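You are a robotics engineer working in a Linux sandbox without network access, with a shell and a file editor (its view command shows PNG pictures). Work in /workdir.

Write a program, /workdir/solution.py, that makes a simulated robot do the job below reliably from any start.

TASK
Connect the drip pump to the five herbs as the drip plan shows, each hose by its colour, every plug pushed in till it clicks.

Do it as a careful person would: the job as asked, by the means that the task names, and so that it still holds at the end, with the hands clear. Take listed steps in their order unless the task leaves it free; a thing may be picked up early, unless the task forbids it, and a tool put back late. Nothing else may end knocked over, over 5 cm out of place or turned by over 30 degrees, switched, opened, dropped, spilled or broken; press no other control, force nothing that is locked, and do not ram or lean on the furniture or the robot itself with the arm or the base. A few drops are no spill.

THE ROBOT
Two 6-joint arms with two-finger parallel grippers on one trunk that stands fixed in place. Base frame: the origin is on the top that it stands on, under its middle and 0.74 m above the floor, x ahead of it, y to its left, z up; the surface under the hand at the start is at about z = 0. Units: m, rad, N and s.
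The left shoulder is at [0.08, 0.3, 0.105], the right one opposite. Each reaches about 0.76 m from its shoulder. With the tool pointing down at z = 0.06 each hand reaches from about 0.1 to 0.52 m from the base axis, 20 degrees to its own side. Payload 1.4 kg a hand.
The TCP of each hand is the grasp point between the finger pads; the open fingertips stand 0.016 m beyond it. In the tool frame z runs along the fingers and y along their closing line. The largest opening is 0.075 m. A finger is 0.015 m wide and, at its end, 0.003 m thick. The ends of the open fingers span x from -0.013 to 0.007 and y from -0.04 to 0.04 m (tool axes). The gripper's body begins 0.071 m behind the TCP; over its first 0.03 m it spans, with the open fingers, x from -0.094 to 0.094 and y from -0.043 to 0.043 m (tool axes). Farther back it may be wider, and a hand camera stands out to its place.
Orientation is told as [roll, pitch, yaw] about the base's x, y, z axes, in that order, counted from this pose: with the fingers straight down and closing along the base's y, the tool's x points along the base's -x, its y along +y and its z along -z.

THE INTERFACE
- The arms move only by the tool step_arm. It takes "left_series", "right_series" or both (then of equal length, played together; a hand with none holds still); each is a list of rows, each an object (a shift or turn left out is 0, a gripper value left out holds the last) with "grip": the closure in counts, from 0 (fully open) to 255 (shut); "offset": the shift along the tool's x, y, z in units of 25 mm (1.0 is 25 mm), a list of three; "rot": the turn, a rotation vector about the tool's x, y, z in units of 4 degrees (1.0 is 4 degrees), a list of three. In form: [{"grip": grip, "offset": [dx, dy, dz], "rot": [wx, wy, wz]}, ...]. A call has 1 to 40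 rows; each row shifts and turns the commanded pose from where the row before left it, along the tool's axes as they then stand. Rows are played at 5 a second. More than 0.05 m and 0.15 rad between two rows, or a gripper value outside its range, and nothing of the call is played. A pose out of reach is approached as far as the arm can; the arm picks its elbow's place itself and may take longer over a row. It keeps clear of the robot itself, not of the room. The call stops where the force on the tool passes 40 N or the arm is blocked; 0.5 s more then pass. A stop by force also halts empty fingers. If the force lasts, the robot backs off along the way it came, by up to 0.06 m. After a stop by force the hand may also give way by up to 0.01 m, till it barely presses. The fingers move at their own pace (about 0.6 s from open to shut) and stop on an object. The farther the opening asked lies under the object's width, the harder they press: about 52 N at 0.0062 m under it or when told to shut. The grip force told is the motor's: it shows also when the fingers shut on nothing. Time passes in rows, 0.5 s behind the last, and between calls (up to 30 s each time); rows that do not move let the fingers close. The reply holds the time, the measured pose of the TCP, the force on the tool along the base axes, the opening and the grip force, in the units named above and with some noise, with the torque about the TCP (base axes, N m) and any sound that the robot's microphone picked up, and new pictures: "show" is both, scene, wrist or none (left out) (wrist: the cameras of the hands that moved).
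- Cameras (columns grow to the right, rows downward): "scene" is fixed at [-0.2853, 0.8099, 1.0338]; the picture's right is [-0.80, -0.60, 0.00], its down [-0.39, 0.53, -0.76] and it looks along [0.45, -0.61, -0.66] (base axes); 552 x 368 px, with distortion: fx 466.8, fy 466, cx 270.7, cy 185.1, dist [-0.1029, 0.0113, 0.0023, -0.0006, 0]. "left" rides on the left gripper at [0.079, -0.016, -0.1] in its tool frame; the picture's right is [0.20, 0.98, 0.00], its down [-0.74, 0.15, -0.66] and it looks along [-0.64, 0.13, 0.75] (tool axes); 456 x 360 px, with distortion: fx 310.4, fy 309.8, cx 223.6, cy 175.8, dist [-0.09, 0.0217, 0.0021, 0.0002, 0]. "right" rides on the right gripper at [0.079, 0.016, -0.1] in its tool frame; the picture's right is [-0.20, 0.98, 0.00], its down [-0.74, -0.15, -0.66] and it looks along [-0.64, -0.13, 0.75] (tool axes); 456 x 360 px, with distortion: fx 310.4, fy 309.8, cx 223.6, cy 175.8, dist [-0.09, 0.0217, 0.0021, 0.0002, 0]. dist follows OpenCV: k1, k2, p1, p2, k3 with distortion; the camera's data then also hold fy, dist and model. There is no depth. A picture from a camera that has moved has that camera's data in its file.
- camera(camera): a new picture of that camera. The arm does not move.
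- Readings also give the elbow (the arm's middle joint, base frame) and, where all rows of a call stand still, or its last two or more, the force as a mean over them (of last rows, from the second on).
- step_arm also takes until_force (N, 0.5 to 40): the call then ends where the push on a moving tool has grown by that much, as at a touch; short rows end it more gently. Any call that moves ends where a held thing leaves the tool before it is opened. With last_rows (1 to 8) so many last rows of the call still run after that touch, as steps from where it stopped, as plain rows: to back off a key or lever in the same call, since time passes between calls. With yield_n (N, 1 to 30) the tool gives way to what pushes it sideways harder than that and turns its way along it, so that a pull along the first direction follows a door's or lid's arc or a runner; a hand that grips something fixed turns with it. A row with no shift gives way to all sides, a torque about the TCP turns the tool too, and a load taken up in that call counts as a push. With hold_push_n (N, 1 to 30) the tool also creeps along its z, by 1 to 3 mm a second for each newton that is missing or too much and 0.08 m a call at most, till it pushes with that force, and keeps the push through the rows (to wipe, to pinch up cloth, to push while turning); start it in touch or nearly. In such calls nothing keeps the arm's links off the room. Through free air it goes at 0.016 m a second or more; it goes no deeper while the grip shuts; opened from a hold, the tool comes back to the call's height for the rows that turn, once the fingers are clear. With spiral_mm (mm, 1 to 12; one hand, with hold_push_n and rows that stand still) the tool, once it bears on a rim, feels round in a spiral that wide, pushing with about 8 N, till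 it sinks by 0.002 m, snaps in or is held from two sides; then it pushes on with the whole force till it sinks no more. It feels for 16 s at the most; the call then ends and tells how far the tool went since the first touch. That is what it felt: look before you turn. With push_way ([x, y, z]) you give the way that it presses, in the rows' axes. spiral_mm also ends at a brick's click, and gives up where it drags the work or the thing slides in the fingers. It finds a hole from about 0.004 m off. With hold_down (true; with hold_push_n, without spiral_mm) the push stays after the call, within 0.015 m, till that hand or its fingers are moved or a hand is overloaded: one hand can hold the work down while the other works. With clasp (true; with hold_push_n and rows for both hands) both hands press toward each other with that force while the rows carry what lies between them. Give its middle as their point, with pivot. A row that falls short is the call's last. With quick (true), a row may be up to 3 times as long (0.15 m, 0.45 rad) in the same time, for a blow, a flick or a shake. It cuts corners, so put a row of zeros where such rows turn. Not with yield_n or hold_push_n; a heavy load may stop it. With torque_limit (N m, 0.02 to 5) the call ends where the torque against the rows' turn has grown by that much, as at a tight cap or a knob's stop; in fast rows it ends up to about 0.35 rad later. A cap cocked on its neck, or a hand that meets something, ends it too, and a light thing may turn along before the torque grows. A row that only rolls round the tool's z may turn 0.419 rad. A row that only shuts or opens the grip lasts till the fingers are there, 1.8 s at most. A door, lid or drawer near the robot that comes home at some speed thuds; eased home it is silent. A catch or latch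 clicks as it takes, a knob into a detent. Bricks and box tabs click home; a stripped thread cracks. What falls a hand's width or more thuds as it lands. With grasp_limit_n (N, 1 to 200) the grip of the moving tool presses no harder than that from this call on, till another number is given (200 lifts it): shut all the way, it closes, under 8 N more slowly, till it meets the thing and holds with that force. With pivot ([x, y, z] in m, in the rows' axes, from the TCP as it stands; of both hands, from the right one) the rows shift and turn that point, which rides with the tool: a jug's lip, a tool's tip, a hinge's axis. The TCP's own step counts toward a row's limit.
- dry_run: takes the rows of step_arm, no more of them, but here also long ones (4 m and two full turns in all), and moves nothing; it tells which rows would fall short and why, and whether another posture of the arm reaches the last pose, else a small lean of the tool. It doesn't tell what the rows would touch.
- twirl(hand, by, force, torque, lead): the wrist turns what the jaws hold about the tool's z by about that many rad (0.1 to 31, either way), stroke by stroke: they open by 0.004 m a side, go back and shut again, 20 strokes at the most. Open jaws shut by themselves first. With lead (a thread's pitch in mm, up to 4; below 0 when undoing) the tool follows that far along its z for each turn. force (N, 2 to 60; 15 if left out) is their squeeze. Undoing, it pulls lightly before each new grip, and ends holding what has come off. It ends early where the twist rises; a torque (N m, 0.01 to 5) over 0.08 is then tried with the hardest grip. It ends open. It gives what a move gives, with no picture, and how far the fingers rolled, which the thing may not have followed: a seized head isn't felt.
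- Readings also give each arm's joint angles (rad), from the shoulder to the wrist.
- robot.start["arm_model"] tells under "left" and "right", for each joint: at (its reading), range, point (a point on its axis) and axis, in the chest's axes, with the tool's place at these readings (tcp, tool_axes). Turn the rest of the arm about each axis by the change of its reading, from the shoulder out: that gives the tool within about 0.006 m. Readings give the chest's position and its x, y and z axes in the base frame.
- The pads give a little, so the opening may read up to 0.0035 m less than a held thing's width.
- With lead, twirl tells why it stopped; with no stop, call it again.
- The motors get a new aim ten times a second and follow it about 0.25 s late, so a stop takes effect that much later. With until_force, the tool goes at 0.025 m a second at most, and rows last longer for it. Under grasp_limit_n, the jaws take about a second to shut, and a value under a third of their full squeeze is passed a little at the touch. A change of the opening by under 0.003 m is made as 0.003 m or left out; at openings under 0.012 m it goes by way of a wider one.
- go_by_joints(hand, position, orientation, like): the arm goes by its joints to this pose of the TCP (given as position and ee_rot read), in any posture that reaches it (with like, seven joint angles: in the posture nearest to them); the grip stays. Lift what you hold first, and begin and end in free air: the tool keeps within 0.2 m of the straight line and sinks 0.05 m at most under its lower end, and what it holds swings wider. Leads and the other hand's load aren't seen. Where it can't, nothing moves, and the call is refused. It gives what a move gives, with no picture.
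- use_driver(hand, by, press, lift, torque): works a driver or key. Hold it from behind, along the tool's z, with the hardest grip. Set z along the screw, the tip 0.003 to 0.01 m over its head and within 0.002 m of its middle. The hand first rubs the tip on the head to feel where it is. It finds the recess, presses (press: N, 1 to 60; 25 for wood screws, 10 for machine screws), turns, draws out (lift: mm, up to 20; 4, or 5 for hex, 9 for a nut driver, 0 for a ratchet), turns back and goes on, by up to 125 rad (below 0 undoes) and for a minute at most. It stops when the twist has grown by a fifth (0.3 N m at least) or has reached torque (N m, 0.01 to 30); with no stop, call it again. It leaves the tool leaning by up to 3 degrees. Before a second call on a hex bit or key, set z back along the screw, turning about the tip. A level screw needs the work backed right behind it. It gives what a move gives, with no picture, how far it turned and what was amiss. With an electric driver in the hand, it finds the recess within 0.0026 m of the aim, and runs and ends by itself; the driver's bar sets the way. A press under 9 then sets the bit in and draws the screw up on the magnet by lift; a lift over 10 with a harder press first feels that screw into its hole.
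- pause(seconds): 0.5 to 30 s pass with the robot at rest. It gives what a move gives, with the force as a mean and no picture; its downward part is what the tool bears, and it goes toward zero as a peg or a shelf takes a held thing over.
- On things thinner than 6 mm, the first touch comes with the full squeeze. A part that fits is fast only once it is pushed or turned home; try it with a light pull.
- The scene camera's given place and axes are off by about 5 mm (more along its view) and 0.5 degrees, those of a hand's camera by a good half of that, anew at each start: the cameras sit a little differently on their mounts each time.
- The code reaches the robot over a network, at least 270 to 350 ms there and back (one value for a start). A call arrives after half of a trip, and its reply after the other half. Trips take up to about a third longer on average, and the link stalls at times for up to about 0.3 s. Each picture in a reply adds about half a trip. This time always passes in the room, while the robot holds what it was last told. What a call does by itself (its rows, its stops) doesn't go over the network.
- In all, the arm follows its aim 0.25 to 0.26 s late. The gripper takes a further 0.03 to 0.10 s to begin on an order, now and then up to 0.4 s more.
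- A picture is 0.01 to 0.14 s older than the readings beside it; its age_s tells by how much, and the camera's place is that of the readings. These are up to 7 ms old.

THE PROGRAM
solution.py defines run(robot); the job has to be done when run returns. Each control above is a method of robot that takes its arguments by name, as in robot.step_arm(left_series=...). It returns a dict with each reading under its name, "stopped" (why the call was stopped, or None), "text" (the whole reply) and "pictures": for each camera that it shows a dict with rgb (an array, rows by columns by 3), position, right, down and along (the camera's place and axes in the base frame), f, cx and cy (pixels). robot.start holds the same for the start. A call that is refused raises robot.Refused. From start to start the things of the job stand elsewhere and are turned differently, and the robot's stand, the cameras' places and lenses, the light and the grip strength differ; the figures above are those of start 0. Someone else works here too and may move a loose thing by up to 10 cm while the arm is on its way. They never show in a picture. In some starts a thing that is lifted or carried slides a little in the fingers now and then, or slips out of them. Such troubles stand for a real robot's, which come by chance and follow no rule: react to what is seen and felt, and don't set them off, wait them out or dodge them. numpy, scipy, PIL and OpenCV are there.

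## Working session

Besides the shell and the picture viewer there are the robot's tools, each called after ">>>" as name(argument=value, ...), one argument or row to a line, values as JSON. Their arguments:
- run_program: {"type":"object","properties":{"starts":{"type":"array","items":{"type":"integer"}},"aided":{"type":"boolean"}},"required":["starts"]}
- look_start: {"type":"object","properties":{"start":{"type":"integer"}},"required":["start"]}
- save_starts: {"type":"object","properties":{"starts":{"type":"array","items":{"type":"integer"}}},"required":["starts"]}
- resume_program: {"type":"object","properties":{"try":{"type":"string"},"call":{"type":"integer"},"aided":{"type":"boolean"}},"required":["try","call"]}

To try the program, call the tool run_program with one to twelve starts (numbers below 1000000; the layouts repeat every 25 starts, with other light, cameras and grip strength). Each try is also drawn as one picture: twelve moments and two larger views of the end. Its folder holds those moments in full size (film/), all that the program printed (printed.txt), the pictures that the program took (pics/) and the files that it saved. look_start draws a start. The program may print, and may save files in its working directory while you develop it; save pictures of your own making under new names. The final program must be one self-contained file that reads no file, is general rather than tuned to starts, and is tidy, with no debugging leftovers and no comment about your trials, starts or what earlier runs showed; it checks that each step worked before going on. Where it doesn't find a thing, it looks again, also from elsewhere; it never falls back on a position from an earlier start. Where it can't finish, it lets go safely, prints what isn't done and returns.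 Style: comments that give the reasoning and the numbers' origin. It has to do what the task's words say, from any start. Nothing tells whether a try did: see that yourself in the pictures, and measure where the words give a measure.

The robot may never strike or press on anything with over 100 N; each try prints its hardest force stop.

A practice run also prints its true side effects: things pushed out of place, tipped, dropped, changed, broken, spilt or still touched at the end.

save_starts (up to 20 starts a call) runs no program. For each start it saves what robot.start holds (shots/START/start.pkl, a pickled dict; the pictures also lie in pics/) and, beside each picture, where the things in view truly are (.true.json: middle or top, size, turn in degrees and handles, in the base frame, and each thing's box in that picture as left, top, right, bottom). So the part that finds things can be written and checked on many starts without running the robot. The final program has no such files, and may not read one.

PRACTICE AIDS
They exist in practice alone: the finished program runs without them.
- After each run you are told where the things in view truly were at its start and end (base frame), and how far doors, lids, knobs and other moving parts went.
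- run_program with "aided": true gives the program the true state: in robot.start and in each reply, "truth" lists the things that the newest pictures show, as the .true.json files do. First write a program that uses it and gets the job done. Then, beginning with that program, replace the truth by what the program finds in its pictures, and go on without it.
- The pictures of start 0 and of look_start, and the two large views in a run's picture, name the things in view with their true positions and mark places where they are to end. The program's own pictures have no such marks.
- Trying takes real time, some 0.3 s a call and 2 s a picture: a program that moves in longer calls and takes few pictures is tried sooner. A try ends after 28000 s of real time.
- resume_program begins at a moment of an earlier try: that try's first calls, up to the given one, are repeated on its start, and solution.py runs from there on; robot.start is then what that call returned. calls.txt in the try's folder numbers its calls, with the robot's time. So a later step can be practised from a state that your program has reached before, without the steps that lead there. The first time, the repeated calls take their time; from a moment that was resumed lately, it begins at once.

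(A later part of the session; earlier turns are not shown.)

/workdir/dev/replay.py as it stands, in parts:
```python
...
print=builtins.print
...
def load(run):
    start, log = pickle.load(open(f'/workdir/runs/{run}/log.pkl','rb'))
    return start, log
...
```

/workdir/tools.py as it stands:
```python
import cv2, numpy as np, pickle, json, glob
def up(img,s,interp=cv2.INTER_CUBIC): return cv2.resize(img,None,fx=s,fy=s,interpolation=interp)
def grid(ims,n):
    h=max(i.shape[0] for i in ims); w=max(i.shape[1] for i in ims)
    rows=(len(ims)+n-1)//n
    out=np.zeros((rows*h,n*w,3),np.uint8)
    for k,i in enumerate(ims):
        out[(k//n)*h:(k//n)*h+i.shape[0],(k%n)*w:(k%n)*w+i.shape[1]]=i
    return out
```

```bash
cd /workdir && cat dev/inhand.py; python3 dev/inhand.py 026 | head -150; cat tmp/sp.py tmp/lat.py
```

```text
import glob,re,sys,numpy as np
rows={}
for f in sorted(glob.glob('/workdir/runs/%s_*/dbg.txt'%sys.argv[1])):
    kind=None; L=open(f).read().splitlines()
    for i,l in enumerate(L):
        if l.startswith('  take'):
            m=re.search(r'tilt (\S+) skew \S+ roll (\S+)',l); kind='direct' if 'onward None' in l else 'press %s r%s'%(m[1],m[2].lstrip('-')); first=True; pr=None
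        if l.startswith('   pressed'):
            m=re.search(r'\((\S+), (\d+)\)',l); pr=int(m[2])-90 if m else None
        if l.startswith('   in hand') and first:
            first=False
            m=re.search(r'ERR \[\s*(\S+)\s+(\S+)\s+(\S+?)\s*\] pitch (\S+)',l); t=re.search(r'turned (\S+)',l)
            nxt=[x for x in L[i+1:i+40] if x.startswith(('   in hand','socket','Trying','  check'))][:1]
            ok=not nxt or nxt[0].startswith(('socket','  check'))
            rows.setdefault(kind,[]).append('%s%s/%s/%.0f%s'%('' if ok else '*',m[1].rstrip('.') if m else '?',m[3].rstrip('.') if m else '?',-float(m[4]) if m else 0,'' if pr is None else '(%d)'%pr))
for k,v in rows.items(): print(k,len(v),'failed first try',sum(x[0]=='*' for x in v)); print('   ',' '.join(v))
press 22.0 r22 4 failed first try 2
    *3/1/-2(-3) 2/-2/5(0) *2/1/0(0) -4/2/0(0)
direct 58 failed first try 14
    *-5/2/1 4/-2/1 *3/-5/14 7/0/-0 2/-1/0 0/-0/0 5/-0/1 4/-1/1 6/-2/2 3/0/0 6/-2/1 5/-1/1 2/-1/1 *10/0/-8 4/-1/3 6/-1/2 4/-1/0 5/-2/-1 *1/-1/-0 1/0/1 5/-1/1 -3/-0/2 3/-1/1 6/-0/-1 2/-0/0 *9/-2/1 6/-0/-0 6/-2/3 8/-2/2 *5/2/-1 5/-1/1 8/-1/0 2/0/1 *3/-1/1 5/-1/3 -4/1/3 4/1/0 *9/-2/-1 4/0/-0 5/-0/1 6/0/-0 6/-5/7 *-4/2/2 *3/1/0 *3/-1/1 5/-2/0 4/-0/-0 *1/-1/1 3/-2/4 1/1/-0 4/-2/1 4/-0/-0 *5/-0/-0 9/-1/2 *-2/2/0 2/0/-1 5/1/0 3/-1/2
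press 7.3 r12 5 failed first try 0
    6/-2/5(5) 1/-0/1(1) 8/-4/5(5) 2/0/-0(0) 1/0/2(2)
press 22.0 r0 26 failed first try 3
    9/-1/1(0) 4/-4/9(0) 6/-2/3(3) 7/-3/3(2) 5/-4/5(1) 6/-3/3(3) 5/-3/5(0) 7/-2/0(0) 1/-2/0(0) *1/-6/20(10) 10/-3/5(4) 8/-2/3(3) 2/-1/1(0) 6/-0/1(0) 8/-2/2(2) 9/-4/5(4) 5/-0/1(0) 6/-3/5(5) 7/-1/1(1) 5/-2/1(1) 5/-0/1(0) 3/-0/-3(-4) *9/-3/5(4) 7/-3/3(2) *6/-4/4(4) 10/-3/6(5)
press 7.3 r0 4 failed first try 0
    6/-3/5(5) 6/-4/9(8) 7/-4/6(6) 8/-4/6(5)
press 41.0 r12 2 failed first try 2
    *4/-0/0(-1) *5/-0/1(0)
press 22.0 r12 6 failed first try 0
    3/-0/0(0) 2/2/-3(-3) 3/1/0(0) 1/0/1(0) 3/1/-0(0) 4/1/-2(-2)
press 41.0 r0 1 failed first try 1
    *24/-8/19(2)
exec(open('/workdir/dev/replay.py').read())
import sys
rows=[]
for run in sorted(sum([glob.glob('/workdir/runs/%s_*'%r) for r in sys.argv[1].split(',')],[])):
    run=os.path.basename(run)
    try: start,log=load(run)
    except Exception: continue
    py=log[-1]['panel'][1]
    home={}
    for r in log:
        for t in r.get('truth',[]):
            if t['name'].endswith('plug') and 0.417<t['centre'][0]<0.421 and abs(t['centre'][2]-0.05)<0.002:
                k=np.argmin(abs(py+SOCKETS-t['centre'][1])); home[k]=t['centre'][1]-SOCKETS[k]
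    y0=np.mean(list(home.values())) if home else py
    #print(run,'y0 %.4f sd %.4f gauge %.4f'%(y0,np.std(list(home.values())),py-y0))
    for i,r in enumerate(log):
        if r['tag']=='spiral' and log[i-1]['tag']=='before':
            b=log[i-1]
            name='left' if np.linalg.norm(np.subtract(r['left_position'],b['left_position']))>np.linalg.norm(np.subtract(r['right_position'],b['right_position'])) else 'right'
            tcp=np.array(b[name+'_position'])
            def near(rr):
                T=[t for t in rr['truth'] if t['name'].endswith(' plug')]
                return T
            T=near(b)
            if not T: continue
            # the held plug: at socket height and not seated
            c=[t for t in T if 0.035<t['centre'][2]<0.065 and t['centre'][0]<0.409 and t['centre'][0]>0.37]
            if not c: print(run,i,'no truth'); continue
            t=min(c,key=lambda t:np.linalg.norm(t['centre']-tcp))
            e=min([u for u in near(r) if u['name']==t['name']],key=lambda u:np.linalg.norm(np.subtract(u['centre'],t['centre'])))
            ys=y0+SOCKETS; k=np.argmin(abs(ys-t['centre'][1]))
            pitch=np.radians(t['tilt']-90); yaw=np.radians(wrap(np.radians(t['yaw']+90))*57.3); 
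            yaw=(yaw+np.pi/2)%np.pi-np.pi/2
            ok=e['centre'][0]>0.4105
            rows.append((ok,(t['centre'][0]-0.407)*1000,(t['centre'][1]-ys[k])*1000,(t['centre'][2]-0.05)*1000,t['tilt']-90,np.degrees(yaw),k,name[0],run,i,e['centre'][0],(r['stopped'] or '')[:25],r['time']-b['time']))

A=np.array([r[:5] for r in rows],float)
for r in rows:
    if not r[0] and len(sys.argv)>2: print('gap %4.0f y %5.1f z %4.0f tilt %3d'%r[1:5],r[6:10])
for nm,c in (('gap',1),('y',2),('z',3),('tilt',4)):
    v=np.round(A[:,c]); print(nm,' '.join('%d:%d/%d'%(u,A[v==u,0].sum(),(v==u).sum()) for u in np.unique(v)))
t=np.round(A[:,3]+23.5*np.radians(A[:,4])); print('tip z (tilt up)',' '.join('%d:%d/%d'%(u,A[t==u,0].sum(),(t==u).sum()) for u in np.unique(t)))
import sys
src=open('/workdir/tmp/sp.py').read()
exec(src[:src.index("A=np.array")])
from collections import defaultdict
D=defaultdict(list)
for r in rows:
    if abs(r[2])<6: D[(r[7],int(r[6]))].append(r[2])
for k in sorted(D): print(k,'n',len(D[k]),'mean %.1f sd %.1f'%(np.mean(D[k]),np.std(D[k])))
# what the program believed at 'before', and the state one call earlier
X=[];cache={}
for r in rows:
    if abs(r[2])>6: continue
    if r[8] not in cache: cache={r[8]:load(r[8])}
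    start,log=cache[r[8]]; i=r[9]; name='left' if r[7]=='l' else 'right'; k=int(r[7]=='r')
    j=max(j for j in range(i) if log[j]['tag']=='low' and name in log[j]['pictures'])
    v=view_of(start,log[j],name); P=Panel(*log[j]['panel'])
    arm=v.arm; load_=arm.wrist_load(arm.q); low=arm.pose[0].copy()
    def ty(rr):
        c=[t for t in rr['truth'] if t['name'].endswith('plug') and 0.025<t['centre'][2]<0.065 and 0.36<t['centre'][0]<0.409]
        return min(c,key=lambda t:np.linalg.norm(t['centre']-low))['centre'][1] if c else np.nan
    arm.note(log[i-1]); bef=arm.pose[0]
    X.append((r[2],arm.side,load_[1],arm.q[5],(ty(log[i-1])-ty(log[j])-(bef[1]-low[1]))*1000,r[1]))
X=np.array(X); X=X[~np.isnan(X).any(1)]
print('n',len(X),'sd',X[:,0].std(),'unobserved y motion low->before: mean*side %.2f sd %.2f'%((X[:,4]*X[:,1]).mean(),X[:,4].std()))
for nm,c in (('side',X[:,1]),('load*side',X[:,2]*X[:,1]),('load',X[:,2]),('q6',X[:,3]),('unobs',X[:,4]),('gap*side',X[:,5]*X[:,1])): print(nm,'corr %.2f slope %.2f'%(np.corrcoef(c,X[:,0])[0,1],np.polyfit(c,X[:,0],1)[0]))
```

```bash
cd /workdir && python3 tmp/sp.py 026 v; python3 tmp/lat.py 026
```

```text
026_start1 80 no truth
026_start5 177 no truth
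gap   -8 y  -0.1 z    0 tilt  -3 (np.int64(9), 'r', '026_start1', 51)
gap   -9 y   3.1 z    5 tilt   3 (np.int64(1), 'r', '026_start10', 259)
gap   -7 y   1.0 z    2 tilt  -1 (np.int64(9), 'r', '026_start12', 49)
gap   -5 y   0.0 z    0 tilt   0 (np.int64(6), 'l', '026_start12', 112)
gap   -6 y   1.0 z    3 tilt   4 (np.int64(3), 'l', '026_start12', 322)
gap   -6 y  -2.1 z    2 tilt   0 (np.int64(5), 'l', '026_start13', 55)
gap   -3 y   0.9 z    6 tilt   9 (np.int64(3), 'l', '026_start13', 278)
gap  -12 y   2.3 z    0 tilt   1 (np.int64(1), 'r', '026_start16', 371)
gap  -11 y   2.3 z    5 tilt   1 (np.int64(1), 'r', '026_start16', 380)
gap  -11 y   2.3 z   -1 tilt   1 (np.int64(1), 'r', '026_start16', 389)
gap   -8 y   2.0 z    2 tilt   0 (np.int64(7), 'r', '026_start3', 192)
gap   -7 y  -3.0 z    2 tilt   1 (np.int64(5), 'l', '026_start4', 105)
gap  -10 y   0.0 z    2 tilt   5 (np.int64(3), 'l', '026_start4', 409)
gap  -12 y  -3.0 z    8 tilt   5 (np.int64(3), 'l', '026_start4', 417)
gap  -14 y  -3.0 z    2 tilt  -1 (np.int64(3), 'l', '026_start4', 425)
gap   -4 y   2.0 z   -1 tilt   0 (np.int64(3), 'l', '026_start5', 279)
gap   -9 y  -2.0 z    0 tilt   1 (np.int64(8), 'l', '026_start5', 309)
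gap   -9 y  -3.0 z    5 tilt   2 (np.int64(8), 'l', '026_start5', 317)
gap   -8 y  -2.0 z   -2 tilt   2 (np.int64(8), 'l', '026_start5', 327)
gap  -12 y   0.0 z    4 tilt   5 (np.int64(7), 'l', '026_start5', 469)
gap   -6 y  -2.0 z    1 tilt   1 (np.int64(5), 'l', '026_start6', 195)
gap  -11 y   0.0 z    3 tilt   4 (np.int64(7), 'l', '026_start6', 292)
gap   -8 y  -0.1 z    1 tilt   0 (np.int64(2), 'l', '026_start9', 139)
gap  -11 y   1.9 z    2 tilt   2 (np.int64(1), 'r', '026_start9', 389)
gap -14:0/1 -13:1/1 -12:1/4 -11:4/8 -10:7/8 -9:11/14 -8:19/23 -7:18/20 -6:14/17 -5:9/10 -4:8/9 -3:1/2 -2:1/1 0:2/2 1:2/2
y -3:3/7 -2:12/16 -1:21/21 0:26/32 1:24/27 2:10/16 3:2/3
z -2:0/1 -1:9/11 0:14/18 1:20/22 2:23/30 3:14/16 4:10/11 5:4/7 6:2/3 7:2/2 8:0/1
tilt -3:3/4 -2:1/1 -1:2/4 0:29/34 1:20/26 2:8/11 3:8/9 4:6/8 5:9/12 6:6/6 7:2/2 8:1/1 9:2/3 14:1/1
tip z (tilt up) -2:2/2 -1:7/11 0:13/16 1:13/15 2:20/25 3:8/9 4:13/14 5:9/12 6:5/8 7:2/2 8:2/2 9:3/3 10:0/2 12:1/1
026_start1 80 no truth
026_start5 177 no truth
('l', 0) n 10 mean -0.6 sd 0.8
('l', 1) n 1 mean -1.1 sd 0.0
('l', 2) n 11 mean -0.4 sd 0.9
('l', 3) n 15 mean -0.0 sd 1.5
('l', 5) n 13 mean -1.8 sd 1.0
('l', 6) n 11 mean -0.8 sd 0.9
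('l', 7) n 10 mean -0.7 sd 1.3
('l', 8) n 4 mean -2.0 sd 0.7
('r', 1) n 12 mean 1.3 sd 1.2
('r', 3) n 1 mean 1.0 sd 0.0
('r', 4) n 9 mean 0.9 sd 1.1
('r', 7) n 3 mean 1.3 sd 0.9
('r', 8) n 9 mean 1.0 sd 1.0
('r', 9) n 13 mean 1.2 sd 0.8
n 122 sd 1.4954820880320958 unobserved y motion low->before: mean*side -0.19 sd 1.15
side corr -0.62 slope -0.95
load*side corr 0.38 slope 3.64
load corr -0.26 slope -3.97
q6 corr 0.24 slope 0.96
unobs corr 0.64 slope 0.83
gap*side corr 0.68 slope 0.13
```

```bash
cd /workdir && cat > tmp/sp2.py <<'EOF'
exec(open('/workdir/dev/replay.py').read())
import sys,re
for run in sorted(sum([glob.glob('/workdir/runs/%s_*'%r) for r in sys.argv[1].split(',')],[])):
    run=os.path.basename(run)
    start,log=load(run)
    D=[l for l in open('/workdir/runs/%s/dbg.txt'%run) if l.startswith('   spiral')]
    k=0
    for i,r in enumerate(log):
        if r['tag']=='spiral' and log[i-1]['tag']=='before':
            b=log[i-1]; d=D[k]; k+=1
            c=[t for t in b['truth'] if t['name'].endswith(' plug') and 0.035<t['centre'][2]<0.065 and 0.37<t['centre'][0]<0.409]
            if not c: continue
            name='left' if np.linalg.norm(np.subtract(r['left_position'],b['left_position']))>np.linalg.norm(np.subtract(r['right_position'],b['right_position'])) else 'right'
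            t=min(c,key=lambda t:np.linalg.norm(t['centre']-np.array(b[name+'_position'])))
            e=min([u for u in r['truth'] if u['name']==t['name']],key=lambda u:np.linalg.norm(np.subtract(u['centre'],t['centre'])))
            m=re.search(r'tip \[(.*?)\] twist \[(.*?)\]',d)
            print('%s x %.3f z %.3f'%('OK ' if e['centre'][0]>0.4105 else 'BAD',e['centre'][0],e['centre'][2]),m[1],'|',m[2],'| %.1fs'%(r['time']-b['time']),'snap'*('snap' in d),(r['stopped'] or '')[:150], '' if r['stopped'] else [l for l in r['text'].splitlines() if 'touch' in l or 'felt' in l][:1])
EOF
python3 tmp/sp2.py 026 | sort | cut -c1-230 > tmp/sp2.txt; grep BAD tmp/sp2.txt; grep OK tmp/sp2.txt | grep -v sank | head -30; grep OK tmp/sp2.txt | grep sank | awk 'NR%6==0'
```

```text
BAD x 0.405 z 0.057 4.8 7.1 3.9 | -7.2  4.9  1.5 | 14.3s   ['the right tool went since the first touch: [-0.0005, 0.0082, 0.0048]']
BAD x 0.405 z 0.059 4.5 8.3 5.4 | -6.6  5.8  1.7 | 14.9s   ['the right tool went since the first touch: [-0.0008, 0.0086, 0.0047]']
BAD x 0.406 z 0.044   3.7  -4.4 -12.3 |  1.6  9.3 -4.2 | 11.0s   ['the left tool went since the first touch: [0.0015, -0.0037, -0.0079]']
BAD x 0.406 z 0.044   4.3  -4.1 -10.3 |  2.4  8.2 -3.8 | 11.4s   ['the left tool went since the first touch: [0.0012, -0.0036, -0.0089]']
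BAD x 0.406 z 0.045   5.8   1.4 -13.7 | -1.8 13.  -0.5 | 19.0s   ['the left tool went since the first touch: [0.0014, -0.003, -0.001]']
BAD x 0.406 z 0.047  7.2 -4.8 -8.6 |  2.5  8.3 -4.  | 15.9s   ['the left tool went since the first touch: [0.0012, -0.0046, -0.0094]']
BAD x 0.406 z 0.048 -0.9 -6.6 -7.6 |  2.9  8.5 -3.5 | 14.7s   ['the left tool went since the first touch: [0.0008, -0.0057, -0.0082]']
BAD x 0.406 z 0.049  4.1 -1.4 -8.8 |  2.2  9.7 -4.4 | 13.4s   ['the left tool went since the first touch: [0.0015, 0.0013, -0.0063]']
BAD x 0.406 z 0.051  7.9 -5.9 -7.8 |  2.6  8.8 -3.9 | 10.4s   ['the left tool went since the first touch: [0.0012, -0.0044, -0.0082]']
BAD x 0.406 z 0.057 5.8 2.4 3.9 | -7.8  3.6  1.8 | 18.5s   ['the right tool went since the first touch: [0.0003, 0.0028, 0.001]']
BAD x 0.407 z 0.037   2.5  -7.1 -17.4 | -0.7 11.   0.1 | 18.5s   ['the left tool went since the first touch: [0.0016, -0.0046, -0.0051]']
BAD x 0.407 z 0.040   0.6  -4.4 -14.1 |  1.1 14.6 -2.5 | 18.2s   ['the left tool went since the first touch: [0.0025, -0.0047, -0.0006]']
BAD x 0.407 z 0.040   0.7  -2.6 -14.3 | -2.1 13.5  0.9 | 18.9s   ['the left tool went since the first touch: [0.0025, -0.0016, 0.0008]']
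BAD x 0.407 z 0.040   3.3   0.3 -13.6 | -7.  13.4  1.1 | 18.6s   ['the right tool went since the first touch: [0.0018, -0.0004, 0.0001]']
BAD x 0.407 z 0.043   1.4  -4.6 -12.7 | -3.  14.1 -1.7 | 18.8s   ['the left tool went since the first touch: [0.0022, -0.0034, -0.0004]']
BAD x 0.407 z 0.046  2.4 -0.1 -9.  |  1.5 14.6  0.7 | 18.6s   ['the right tool went since the first touch: [0.0023, -0.0001, 0.0053]']
BAD x 0.407 z 0.050  3.2  4.2 -5.  |  5.  11.8 -3.  | 18.4s   ['the left tool went since the first touch: [0.002, 0.0008, 0.002]']
BAD x 0.407 z 0.050  4.2  5.9 -9.3 |  2.5 14.  -3.1 | 18.7s   ['the left tool went since the first touch: [0.0018, 0.0024, 0.0026]']
BAD x 0.407 z 0.051  3.5  2.9 -4.6 | -2.  10.3  4.8 | 18.5s   ['the right tool went since the first touch: [0.0018, -0.0021, -0.0034]']
BAD x 0.407 z 0.051  8.4 -3.6 -0.4 | -0.9  7.5  2.1 | 18.6s   ['the right tool went since the first touch: [0.0013, -0.0016, 0.0004]']
BAD x 0.407 z 0.057 1.3 7.2 1.5 |  2.6 12.1 -4.3 | 15.0s   ['the left tool went since the first touch: [0.0029, 0.0037, 0.0098]']
BAD x 0.407 z 0.065  9.3 -0.3  4.8 |  3.7 10.9 -3.4 | 15.6s   ['the left tool went since the first touch: [0.0017, 0.0007, 0.0145]']
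BAD x 0.409 z 0.052  8.1 -2.5 -2.1 | -2.8  7.3  1.8 | 18.7s   ['the right tool went since the first touch: [0.0035, -0.0032, 0.0006]']
BAD x 0.410 z 0.052  7.1 -0.2 -3.4 |  1.3  6.5 -2.9 | 8.0s  stopped in row 3 (left hand): it sank and bears again, or is held from two sides; the commanded pose is now the measured one 
OK  x 0.412 z 0.052  9.  -1.4 -0.3 | -1.8  6.4  4.6 | 18.9s   ['the right tool went since the first touch: [0.0031, -0.0014, 0.0016]']
OK  x 0.413 z 0.050  7.7 -1.1 -6.7 | -4.   9.5 -4.2 | 18.4s   ['the left tool went since the first touch: [0.0081, 0.0006, 0.0022]']
OK  x 0.413 z 0.051  8.1  1.  -2.7 |  0.2  7.3 -1.9 | 12.4s  stopped in row 3 (left hand): the force on the tool passed its limit at 40 N (the readings are from after the stop); the commanded pose is now the mea 
OK  x 0.414 z 0.049 10.5  1.1 -5.  |  2.9  9.4 -3.6 | 18.7s   ['the left tool went since the first touch: [0.0066, 0.0003, -0.0016]']
OK  x 0.414 z 0.049 12.9  1.3 -3.2 |  5.7  5.7 -2.7 | 18.7s   ['the left tool went since the first touch: [0.0054, -0.0006, -0.0013]']
OK  x 0.415 z 0.049  8.3  0.3 -3.1 |  6.7  6.8 -2.5 | 18.0s   ['the left tool went since the first touch: [0.0059, -0.0005, -0.0006]']
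OK  x 0.415 z 0.051 10.3  0.5 -5.5 | -1.9 12.6  1.2 | 18.3s   ['the left tool went since the first touch: [0.0074, -0.0004, 0.0011]']
OK  x 0.415 z 0.051 10.8  0.9 -7.3 |  0.3 12.   0.7 | 18.5s  stopped in row 3 (right hand): the force on the tool passed its limit at 59 N (the readings are from after the stop); the commanded pose is now the me 
OK  x 0.415 z 0.051 11.3  0.5 -4.3 |  6.7  9.4 -2.5 | 18.9s   ['the left tool went since the first touch: [0.0062, -0.001, 0.0009]']
OK  x 0.415 z 0.051 12.4 -4.  -3.6 | -0.2 11.4  0.3 | 17.7s  stopped in row 3 (right hand): the force on the tool passed its limit at 40 N (the readings are from after the stop); the commanded pose is now the me 
OK  x 0.415 z 0.051 12.6  0.7 -1.1 | -2.7  5.7 -1.1 | 18.6s   ['the left tool went since the first touch: [0.0052, 0.0008, 0.0009]']
OK  x 0.416 z 0.051 11.9 -1.4 -3.1 | 0.2 9.5 3.  | 18.7s   ['the right tool went since the first touch: [0.0043, -0.0014, 0.0016]']
OK  x 0.416 z 0.051 14.1 -0.9 -4.2 | -4.5  8.   1.3 | 18.7s   ['the right tool went since the first touch: [0.006, 0.0, 0.0022]']
OK  x 0.417 z 0.049  9.5 -0.5 -5.3 |  2.   9.8 -3.3 | 18.6s   ['the left tool went since the first touch: [0.0059, 0.0006, -0.0016]']
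OK  x 0.417 z 0.051 14.7 -0.4 -4.1 | -4.7  8.6  0.5 | 18.9s   ['the right tool went since the first touch: [0.0078, 0.001, 0.0021]']
OK  x 0.417 z 0.051 15.6  0.8 -4.2 | -3.2  6.8 -0.1 | 13.6s  stopped in row 3 (left hand): the force on the tool passed its limit at 40 N (the readings are from after the stop); the commanded pose is now the mea 
OK  x 0.413 z 0.049  9.3 -0.2 -3.5 |  0.7  2.3 -0.5 | 3.3s  stopped in row 3 (left hand): it sank and bears again, or is held from two sides; the commanded pose is now the measured one 
OK  x 0.413 z 0.051  9.1  0.4 -0.7 |  0.4  3.  -0.  | 4.0s  stopped in row 3 (left hand): it sank and bears again, or is held from two sides; the commanded pose is now the measured one 
OK  x 0.413 z 0.051 12.3  0.2 -1.4 | -0.4  3.9  1.9 | 4.7s  stopped in row 3 (right hand): it sank and bears again, or is held from two sides; the commanded pose is now the measured one 
OK  x 0.413 z 0.052 9.1 1.5 2.  |  0.9  3.1 -0.3 | 4.3s  stopped in row 3 (left hand): it sank and bears again, or is held from two sides; the commanded pose is now the measured one 
OK  x 0.414 z 0.051  8.   0.6 -0.2 |  4.3  5.9 -1.6 | 11.6s  stopped in row 3 (left hand): it sank and bears again, or is held from two sides; the commanded pose is now the measured one 
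OK  x 0.414 z 0.051 13.8 -1.3 -3.3 | -1.   5.8  2.1 | 6.7s  stopped in row 3 (right hand): it sank and bears again, or is held from two sides; the commanded pose is now the measured one 
OK  x 0.415 z 0.050 16.3 -0.1 -6.  | -0.4  5.9  0.6 | 17.3s  stopped in row 3 (right hand): it sank and bears again, or is held from two sides; the commanded pose is now the measured one 
OK  x 0.416 z 0.051 11.8 -1.4 -4.8 |  0.3  7.7 -1.  | 12.1s  stopped in row 3 (left hand): it sank and bears again, or is held from two sides; the commanded pose is now the measured one 
OK  x 0.417 z 0.051 5.3 0.5 0.1 | -0.2  4.8  2.1 | 15.2s  stopped in row 3 (right hand): it sank and bears again, or is held from two sides; the commanded pose is now the measured one 
OK  x 0.418 z 0.050 17.5 -1.6 -3.9 | -0.7  4.5  1.7 | 13.2s snap stopped in row 3 (right hand): it sank and bears again, or is held from two sides; the commanded pose is now the measured one 
OK  x 0.419 z 0.050 14.  -2.6 -2.7 | -1.4  4.5  1.2 | 10.3s snap stopped in row 3 (right hand): it sank and bears again, or is held from two sides; the commanded pose is now the measured one 
OK  x 0.419 z 0.050 6.2 0.8 2.1 |  1.4  2.1 -0.6 | 6.6s snap stopped in row 3 (left hand): it sank and bears again, or is held from two sides; the commanded pose is now the measured one 
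OK  x 0.419 z 0.051 14.2  0.6 -2.3 | -0.6  7.6 -1.  | 14.6s snap stopped in row 3 (left hand): it sank and bears again, or is held from two sides; the commanded pose is now the measured one 
```

```bash
cd /workdir && grep -h -B1 "regrasp miss" runs/02[3-6]_*/dbg.txt | grep "F 2 " | cut -c1-120; echo; grep -h "F 2 .*snap" runs/026_*/dbg.txt | awk 'NR%5==0' | cut -c1-100; python3 - <<'EOF'
exec(open('/workdir/dev/replay.py').read())
start,log=load('026_start4')
for i,r in enumerate(log):
    if r['tag']=='spiral' and log[i-1]['tag']=='before':
        print([k for k in r if 'touch' in k or 'went' in k], [l for l in r['text'].splitlines() if 'touch' in l], (r['stopped'] or '')[:60])
print(list(r.keys()))
EOF
```

```text
     F 2  tip [12.7  2.5 -2. ] twist [-0.1 -0.6  0. ] F [-2. -3.  3.]  [ 0.3 -0.3  0.6]
     F 2  tip [9.7 5.2 0.2] twist [ 0.1 -0.5  0. ] F [-6.  8. -2.]  [ 0.2 -0.5  0.5]

     F 2  tip [16.9  1.  -0.7] twist [ 0.3 -0.3 -0.6] F [-1.  0. -5.] heard: snap [-0.3  0.1  0.2]
     F 2  tip [12.4 -0.6  0.8] twist [ 0.1 -0.5  0.6] F [-6.  6. -2.] heard: snap [ 0.3 -0.2  0.1]
     F 2  tip [16.3  2.8 -2.8] twist [ 0.4  0.3 -0.2] F [3. 0. 4.] heard: snap [-0.2 -0.1  0.1]
     F 2  tip [16.   1.1  0.7] twist [-0.3 -0.3  0.2] F [-6.  4. -2.] heard: snap [0.4 0.  0.3]
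     F 2  tip [17.1  0.1 -2.5] twist [ 0.2  0.  -0.1] F [-0.  0. -5.] heard: snap [-0.5  0.2  0.2]
     F 2  tip [16.9  0.1 -1.8] twist [ 0.3 -0.1 -0.1] F [-4.  6. -3.] heard: snap [ 0.1 -0.2  0.6]
     F 2  tip [15.1  0.2 -1.9] twist [-0.2  0.1  0.1] F [ 4. -0.  4.] heard: snap [ 0.1 -0.1 -0. ]
     F 2  tip [14.8 -0.2  0.3] twist [ 0.1 -0.3 -0.7] F [-7. -6. -2.] heard: snap [-0.4 -0.   0.1]
     F 2  tip [10.7  0.7  1. ] twist [ 0.5 -0.2 -0. ] F [-6.  3. -2.] heard: snap [0.3 0.1 0.2]
     F 2  tip [20.1 -1.8 -2.7] twist [ 0.1 -0.3 -0.3] F [-5. -4. -2.] heard: snap [-0.7 -0.1  0.3]
     F 2  tip [15.9  3.2 -0.8] twist [0.2 0.2 0.4] F [ 3. -0.  4.] heard: snap [-0.1 -0.1 -0.1]
     F 2  tip [19.2 -0.3 -0.6] twist [ 0.1 -0.5 -0.5] F [-3. -3. -4.] heard: snap [-0.5  0.2  0.1]
     F 2  tip [ 5.6 -1.5  1.5] twist [ 0.3 -0.3 -0.5] F [ 0.  1. -2.] heard: snap [-0.1 -0.   0.3]
     F 2  tip [12.9  1.4 -0.3] twist [-0.3 -0.1 -0.2] F [2. 1. 6.] heard: snap [0.1 0.  0.1]
     F 2  tip [5.9 0.6 2. ] twist [ 0.2  0.3 -0.5] F [ 1. -2.  3.] heard: snap [-0.1 -0.1  0.2]
     F 2  tip [ 8.8  0.4 -0.2] twist [-0.  -0.3 -0.3] F [-4. -3. -0.] heard: snap [-0.6  0.1  0.2]
     F 2  tip [17.8  1.8 -1. ] twist [0.1 0.  0.6] F [-0. -1. -5.] heard: snap [-0.   0.2  0.3]
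     F 2  tip [11.9  0.1  0.2] twist [-0.6  0.7  0.2] F [-6.  3. -0.] heard: snap [-0.5 -0.2  0.8]
     F 2  tip [9.9 0.5 1.7] twist [-0.3 -0.   0.3] F [-0.  3. -4.] heard: snap [-0.7  0.2  0.6]
['the left tool went since the first touch'] ['the left tool went since the first touch: [0.0069, 0.0005, 0.001]'] stopped in row 3 (left hand): it sank and bears again, or is
['the left tool went since the first touch'] ['the left tool went since the first touch: [0.0088, -0.0014, 0.001]'] stopped in row 3 (left hand): it sank and bears again, or is
['the left tool went since the first touch'] ['the left tool went since the first touch: [0.0022, -0.0034, -0.0004]'] 
['the left tool went since the first touch'] ['the left tool went since the first touch: [0.0049, -0.0005, 0.0021]'] stopped in row 3 (left hand): it sank and bears again, or is
['the left tool went since the first touch'] ['the left tool went since the first touch: [0.0084, -0.0006, -0.0013]'] stopped in row 3 (left hand): it sank and bears again, or is
['the right tool went since the first touch'] ['the right tool went since the first touch: [0.0071, 0.0, 0.0017]'] stopped in row 3 (right hand): it sank and bears again, or i
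['the right tool went since the first touch'] ['the right tool went since the first touch: [0.0073, -0.0037, -0.0007]'] stopped in row 3 (right hand): it sank and bears again, or i
['the left tool went since the first touch'] ['the left tool went since the first touch: [0.0012, -0.0046, -0.0094]'] 
['the left tool went since the first touch'] ['the left tool went since the first touch: [0.0012, -0.0044, -0.0082]'] 
['the left tool went since the first touch'] ['the left tool went since the first touch: [0.0017, 0.0007, 0.0145]'] 
['the right tool went since the first touch'] ['the right tool went since the first touch: [0.0043, -0.0014, 0.0016]'] 
['the right tool went since the first touch'] ['the right tool went since the first touch: [0.0043, -0.0002, 0.0009]'] stopped in row 3 (right hand): it sank and bears again, or i
['the right tool went since the first touch'] ['the right tool went since the first touch: [0.0044, -0.0004, 0.0004]'] stopped in row 3 (right hand): it sank and bears again, or i
['stopped', 'text', 'time', 'left_position', 'left_ee_rot', 'left_ft_force', 'left_ft_torque', 'left_finger_gap', 'left_grasp_force', 'left_joint angles', 'left_elbow', 'right_position', 'right_ee_rot', 'right_ft_force', 'right_ft_torque', 'right_finger_gap', 'right_grasp_force', 'right_joint angles', 'right_elbow', "left joints allow a turn about the tool's z of", 'chest position', 'chest axes', 'stops so far', 'truth', 'pictures', 'aims', 'commands', 'slacks', 'cals', 'tabs', 'panel', 'tag']
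```

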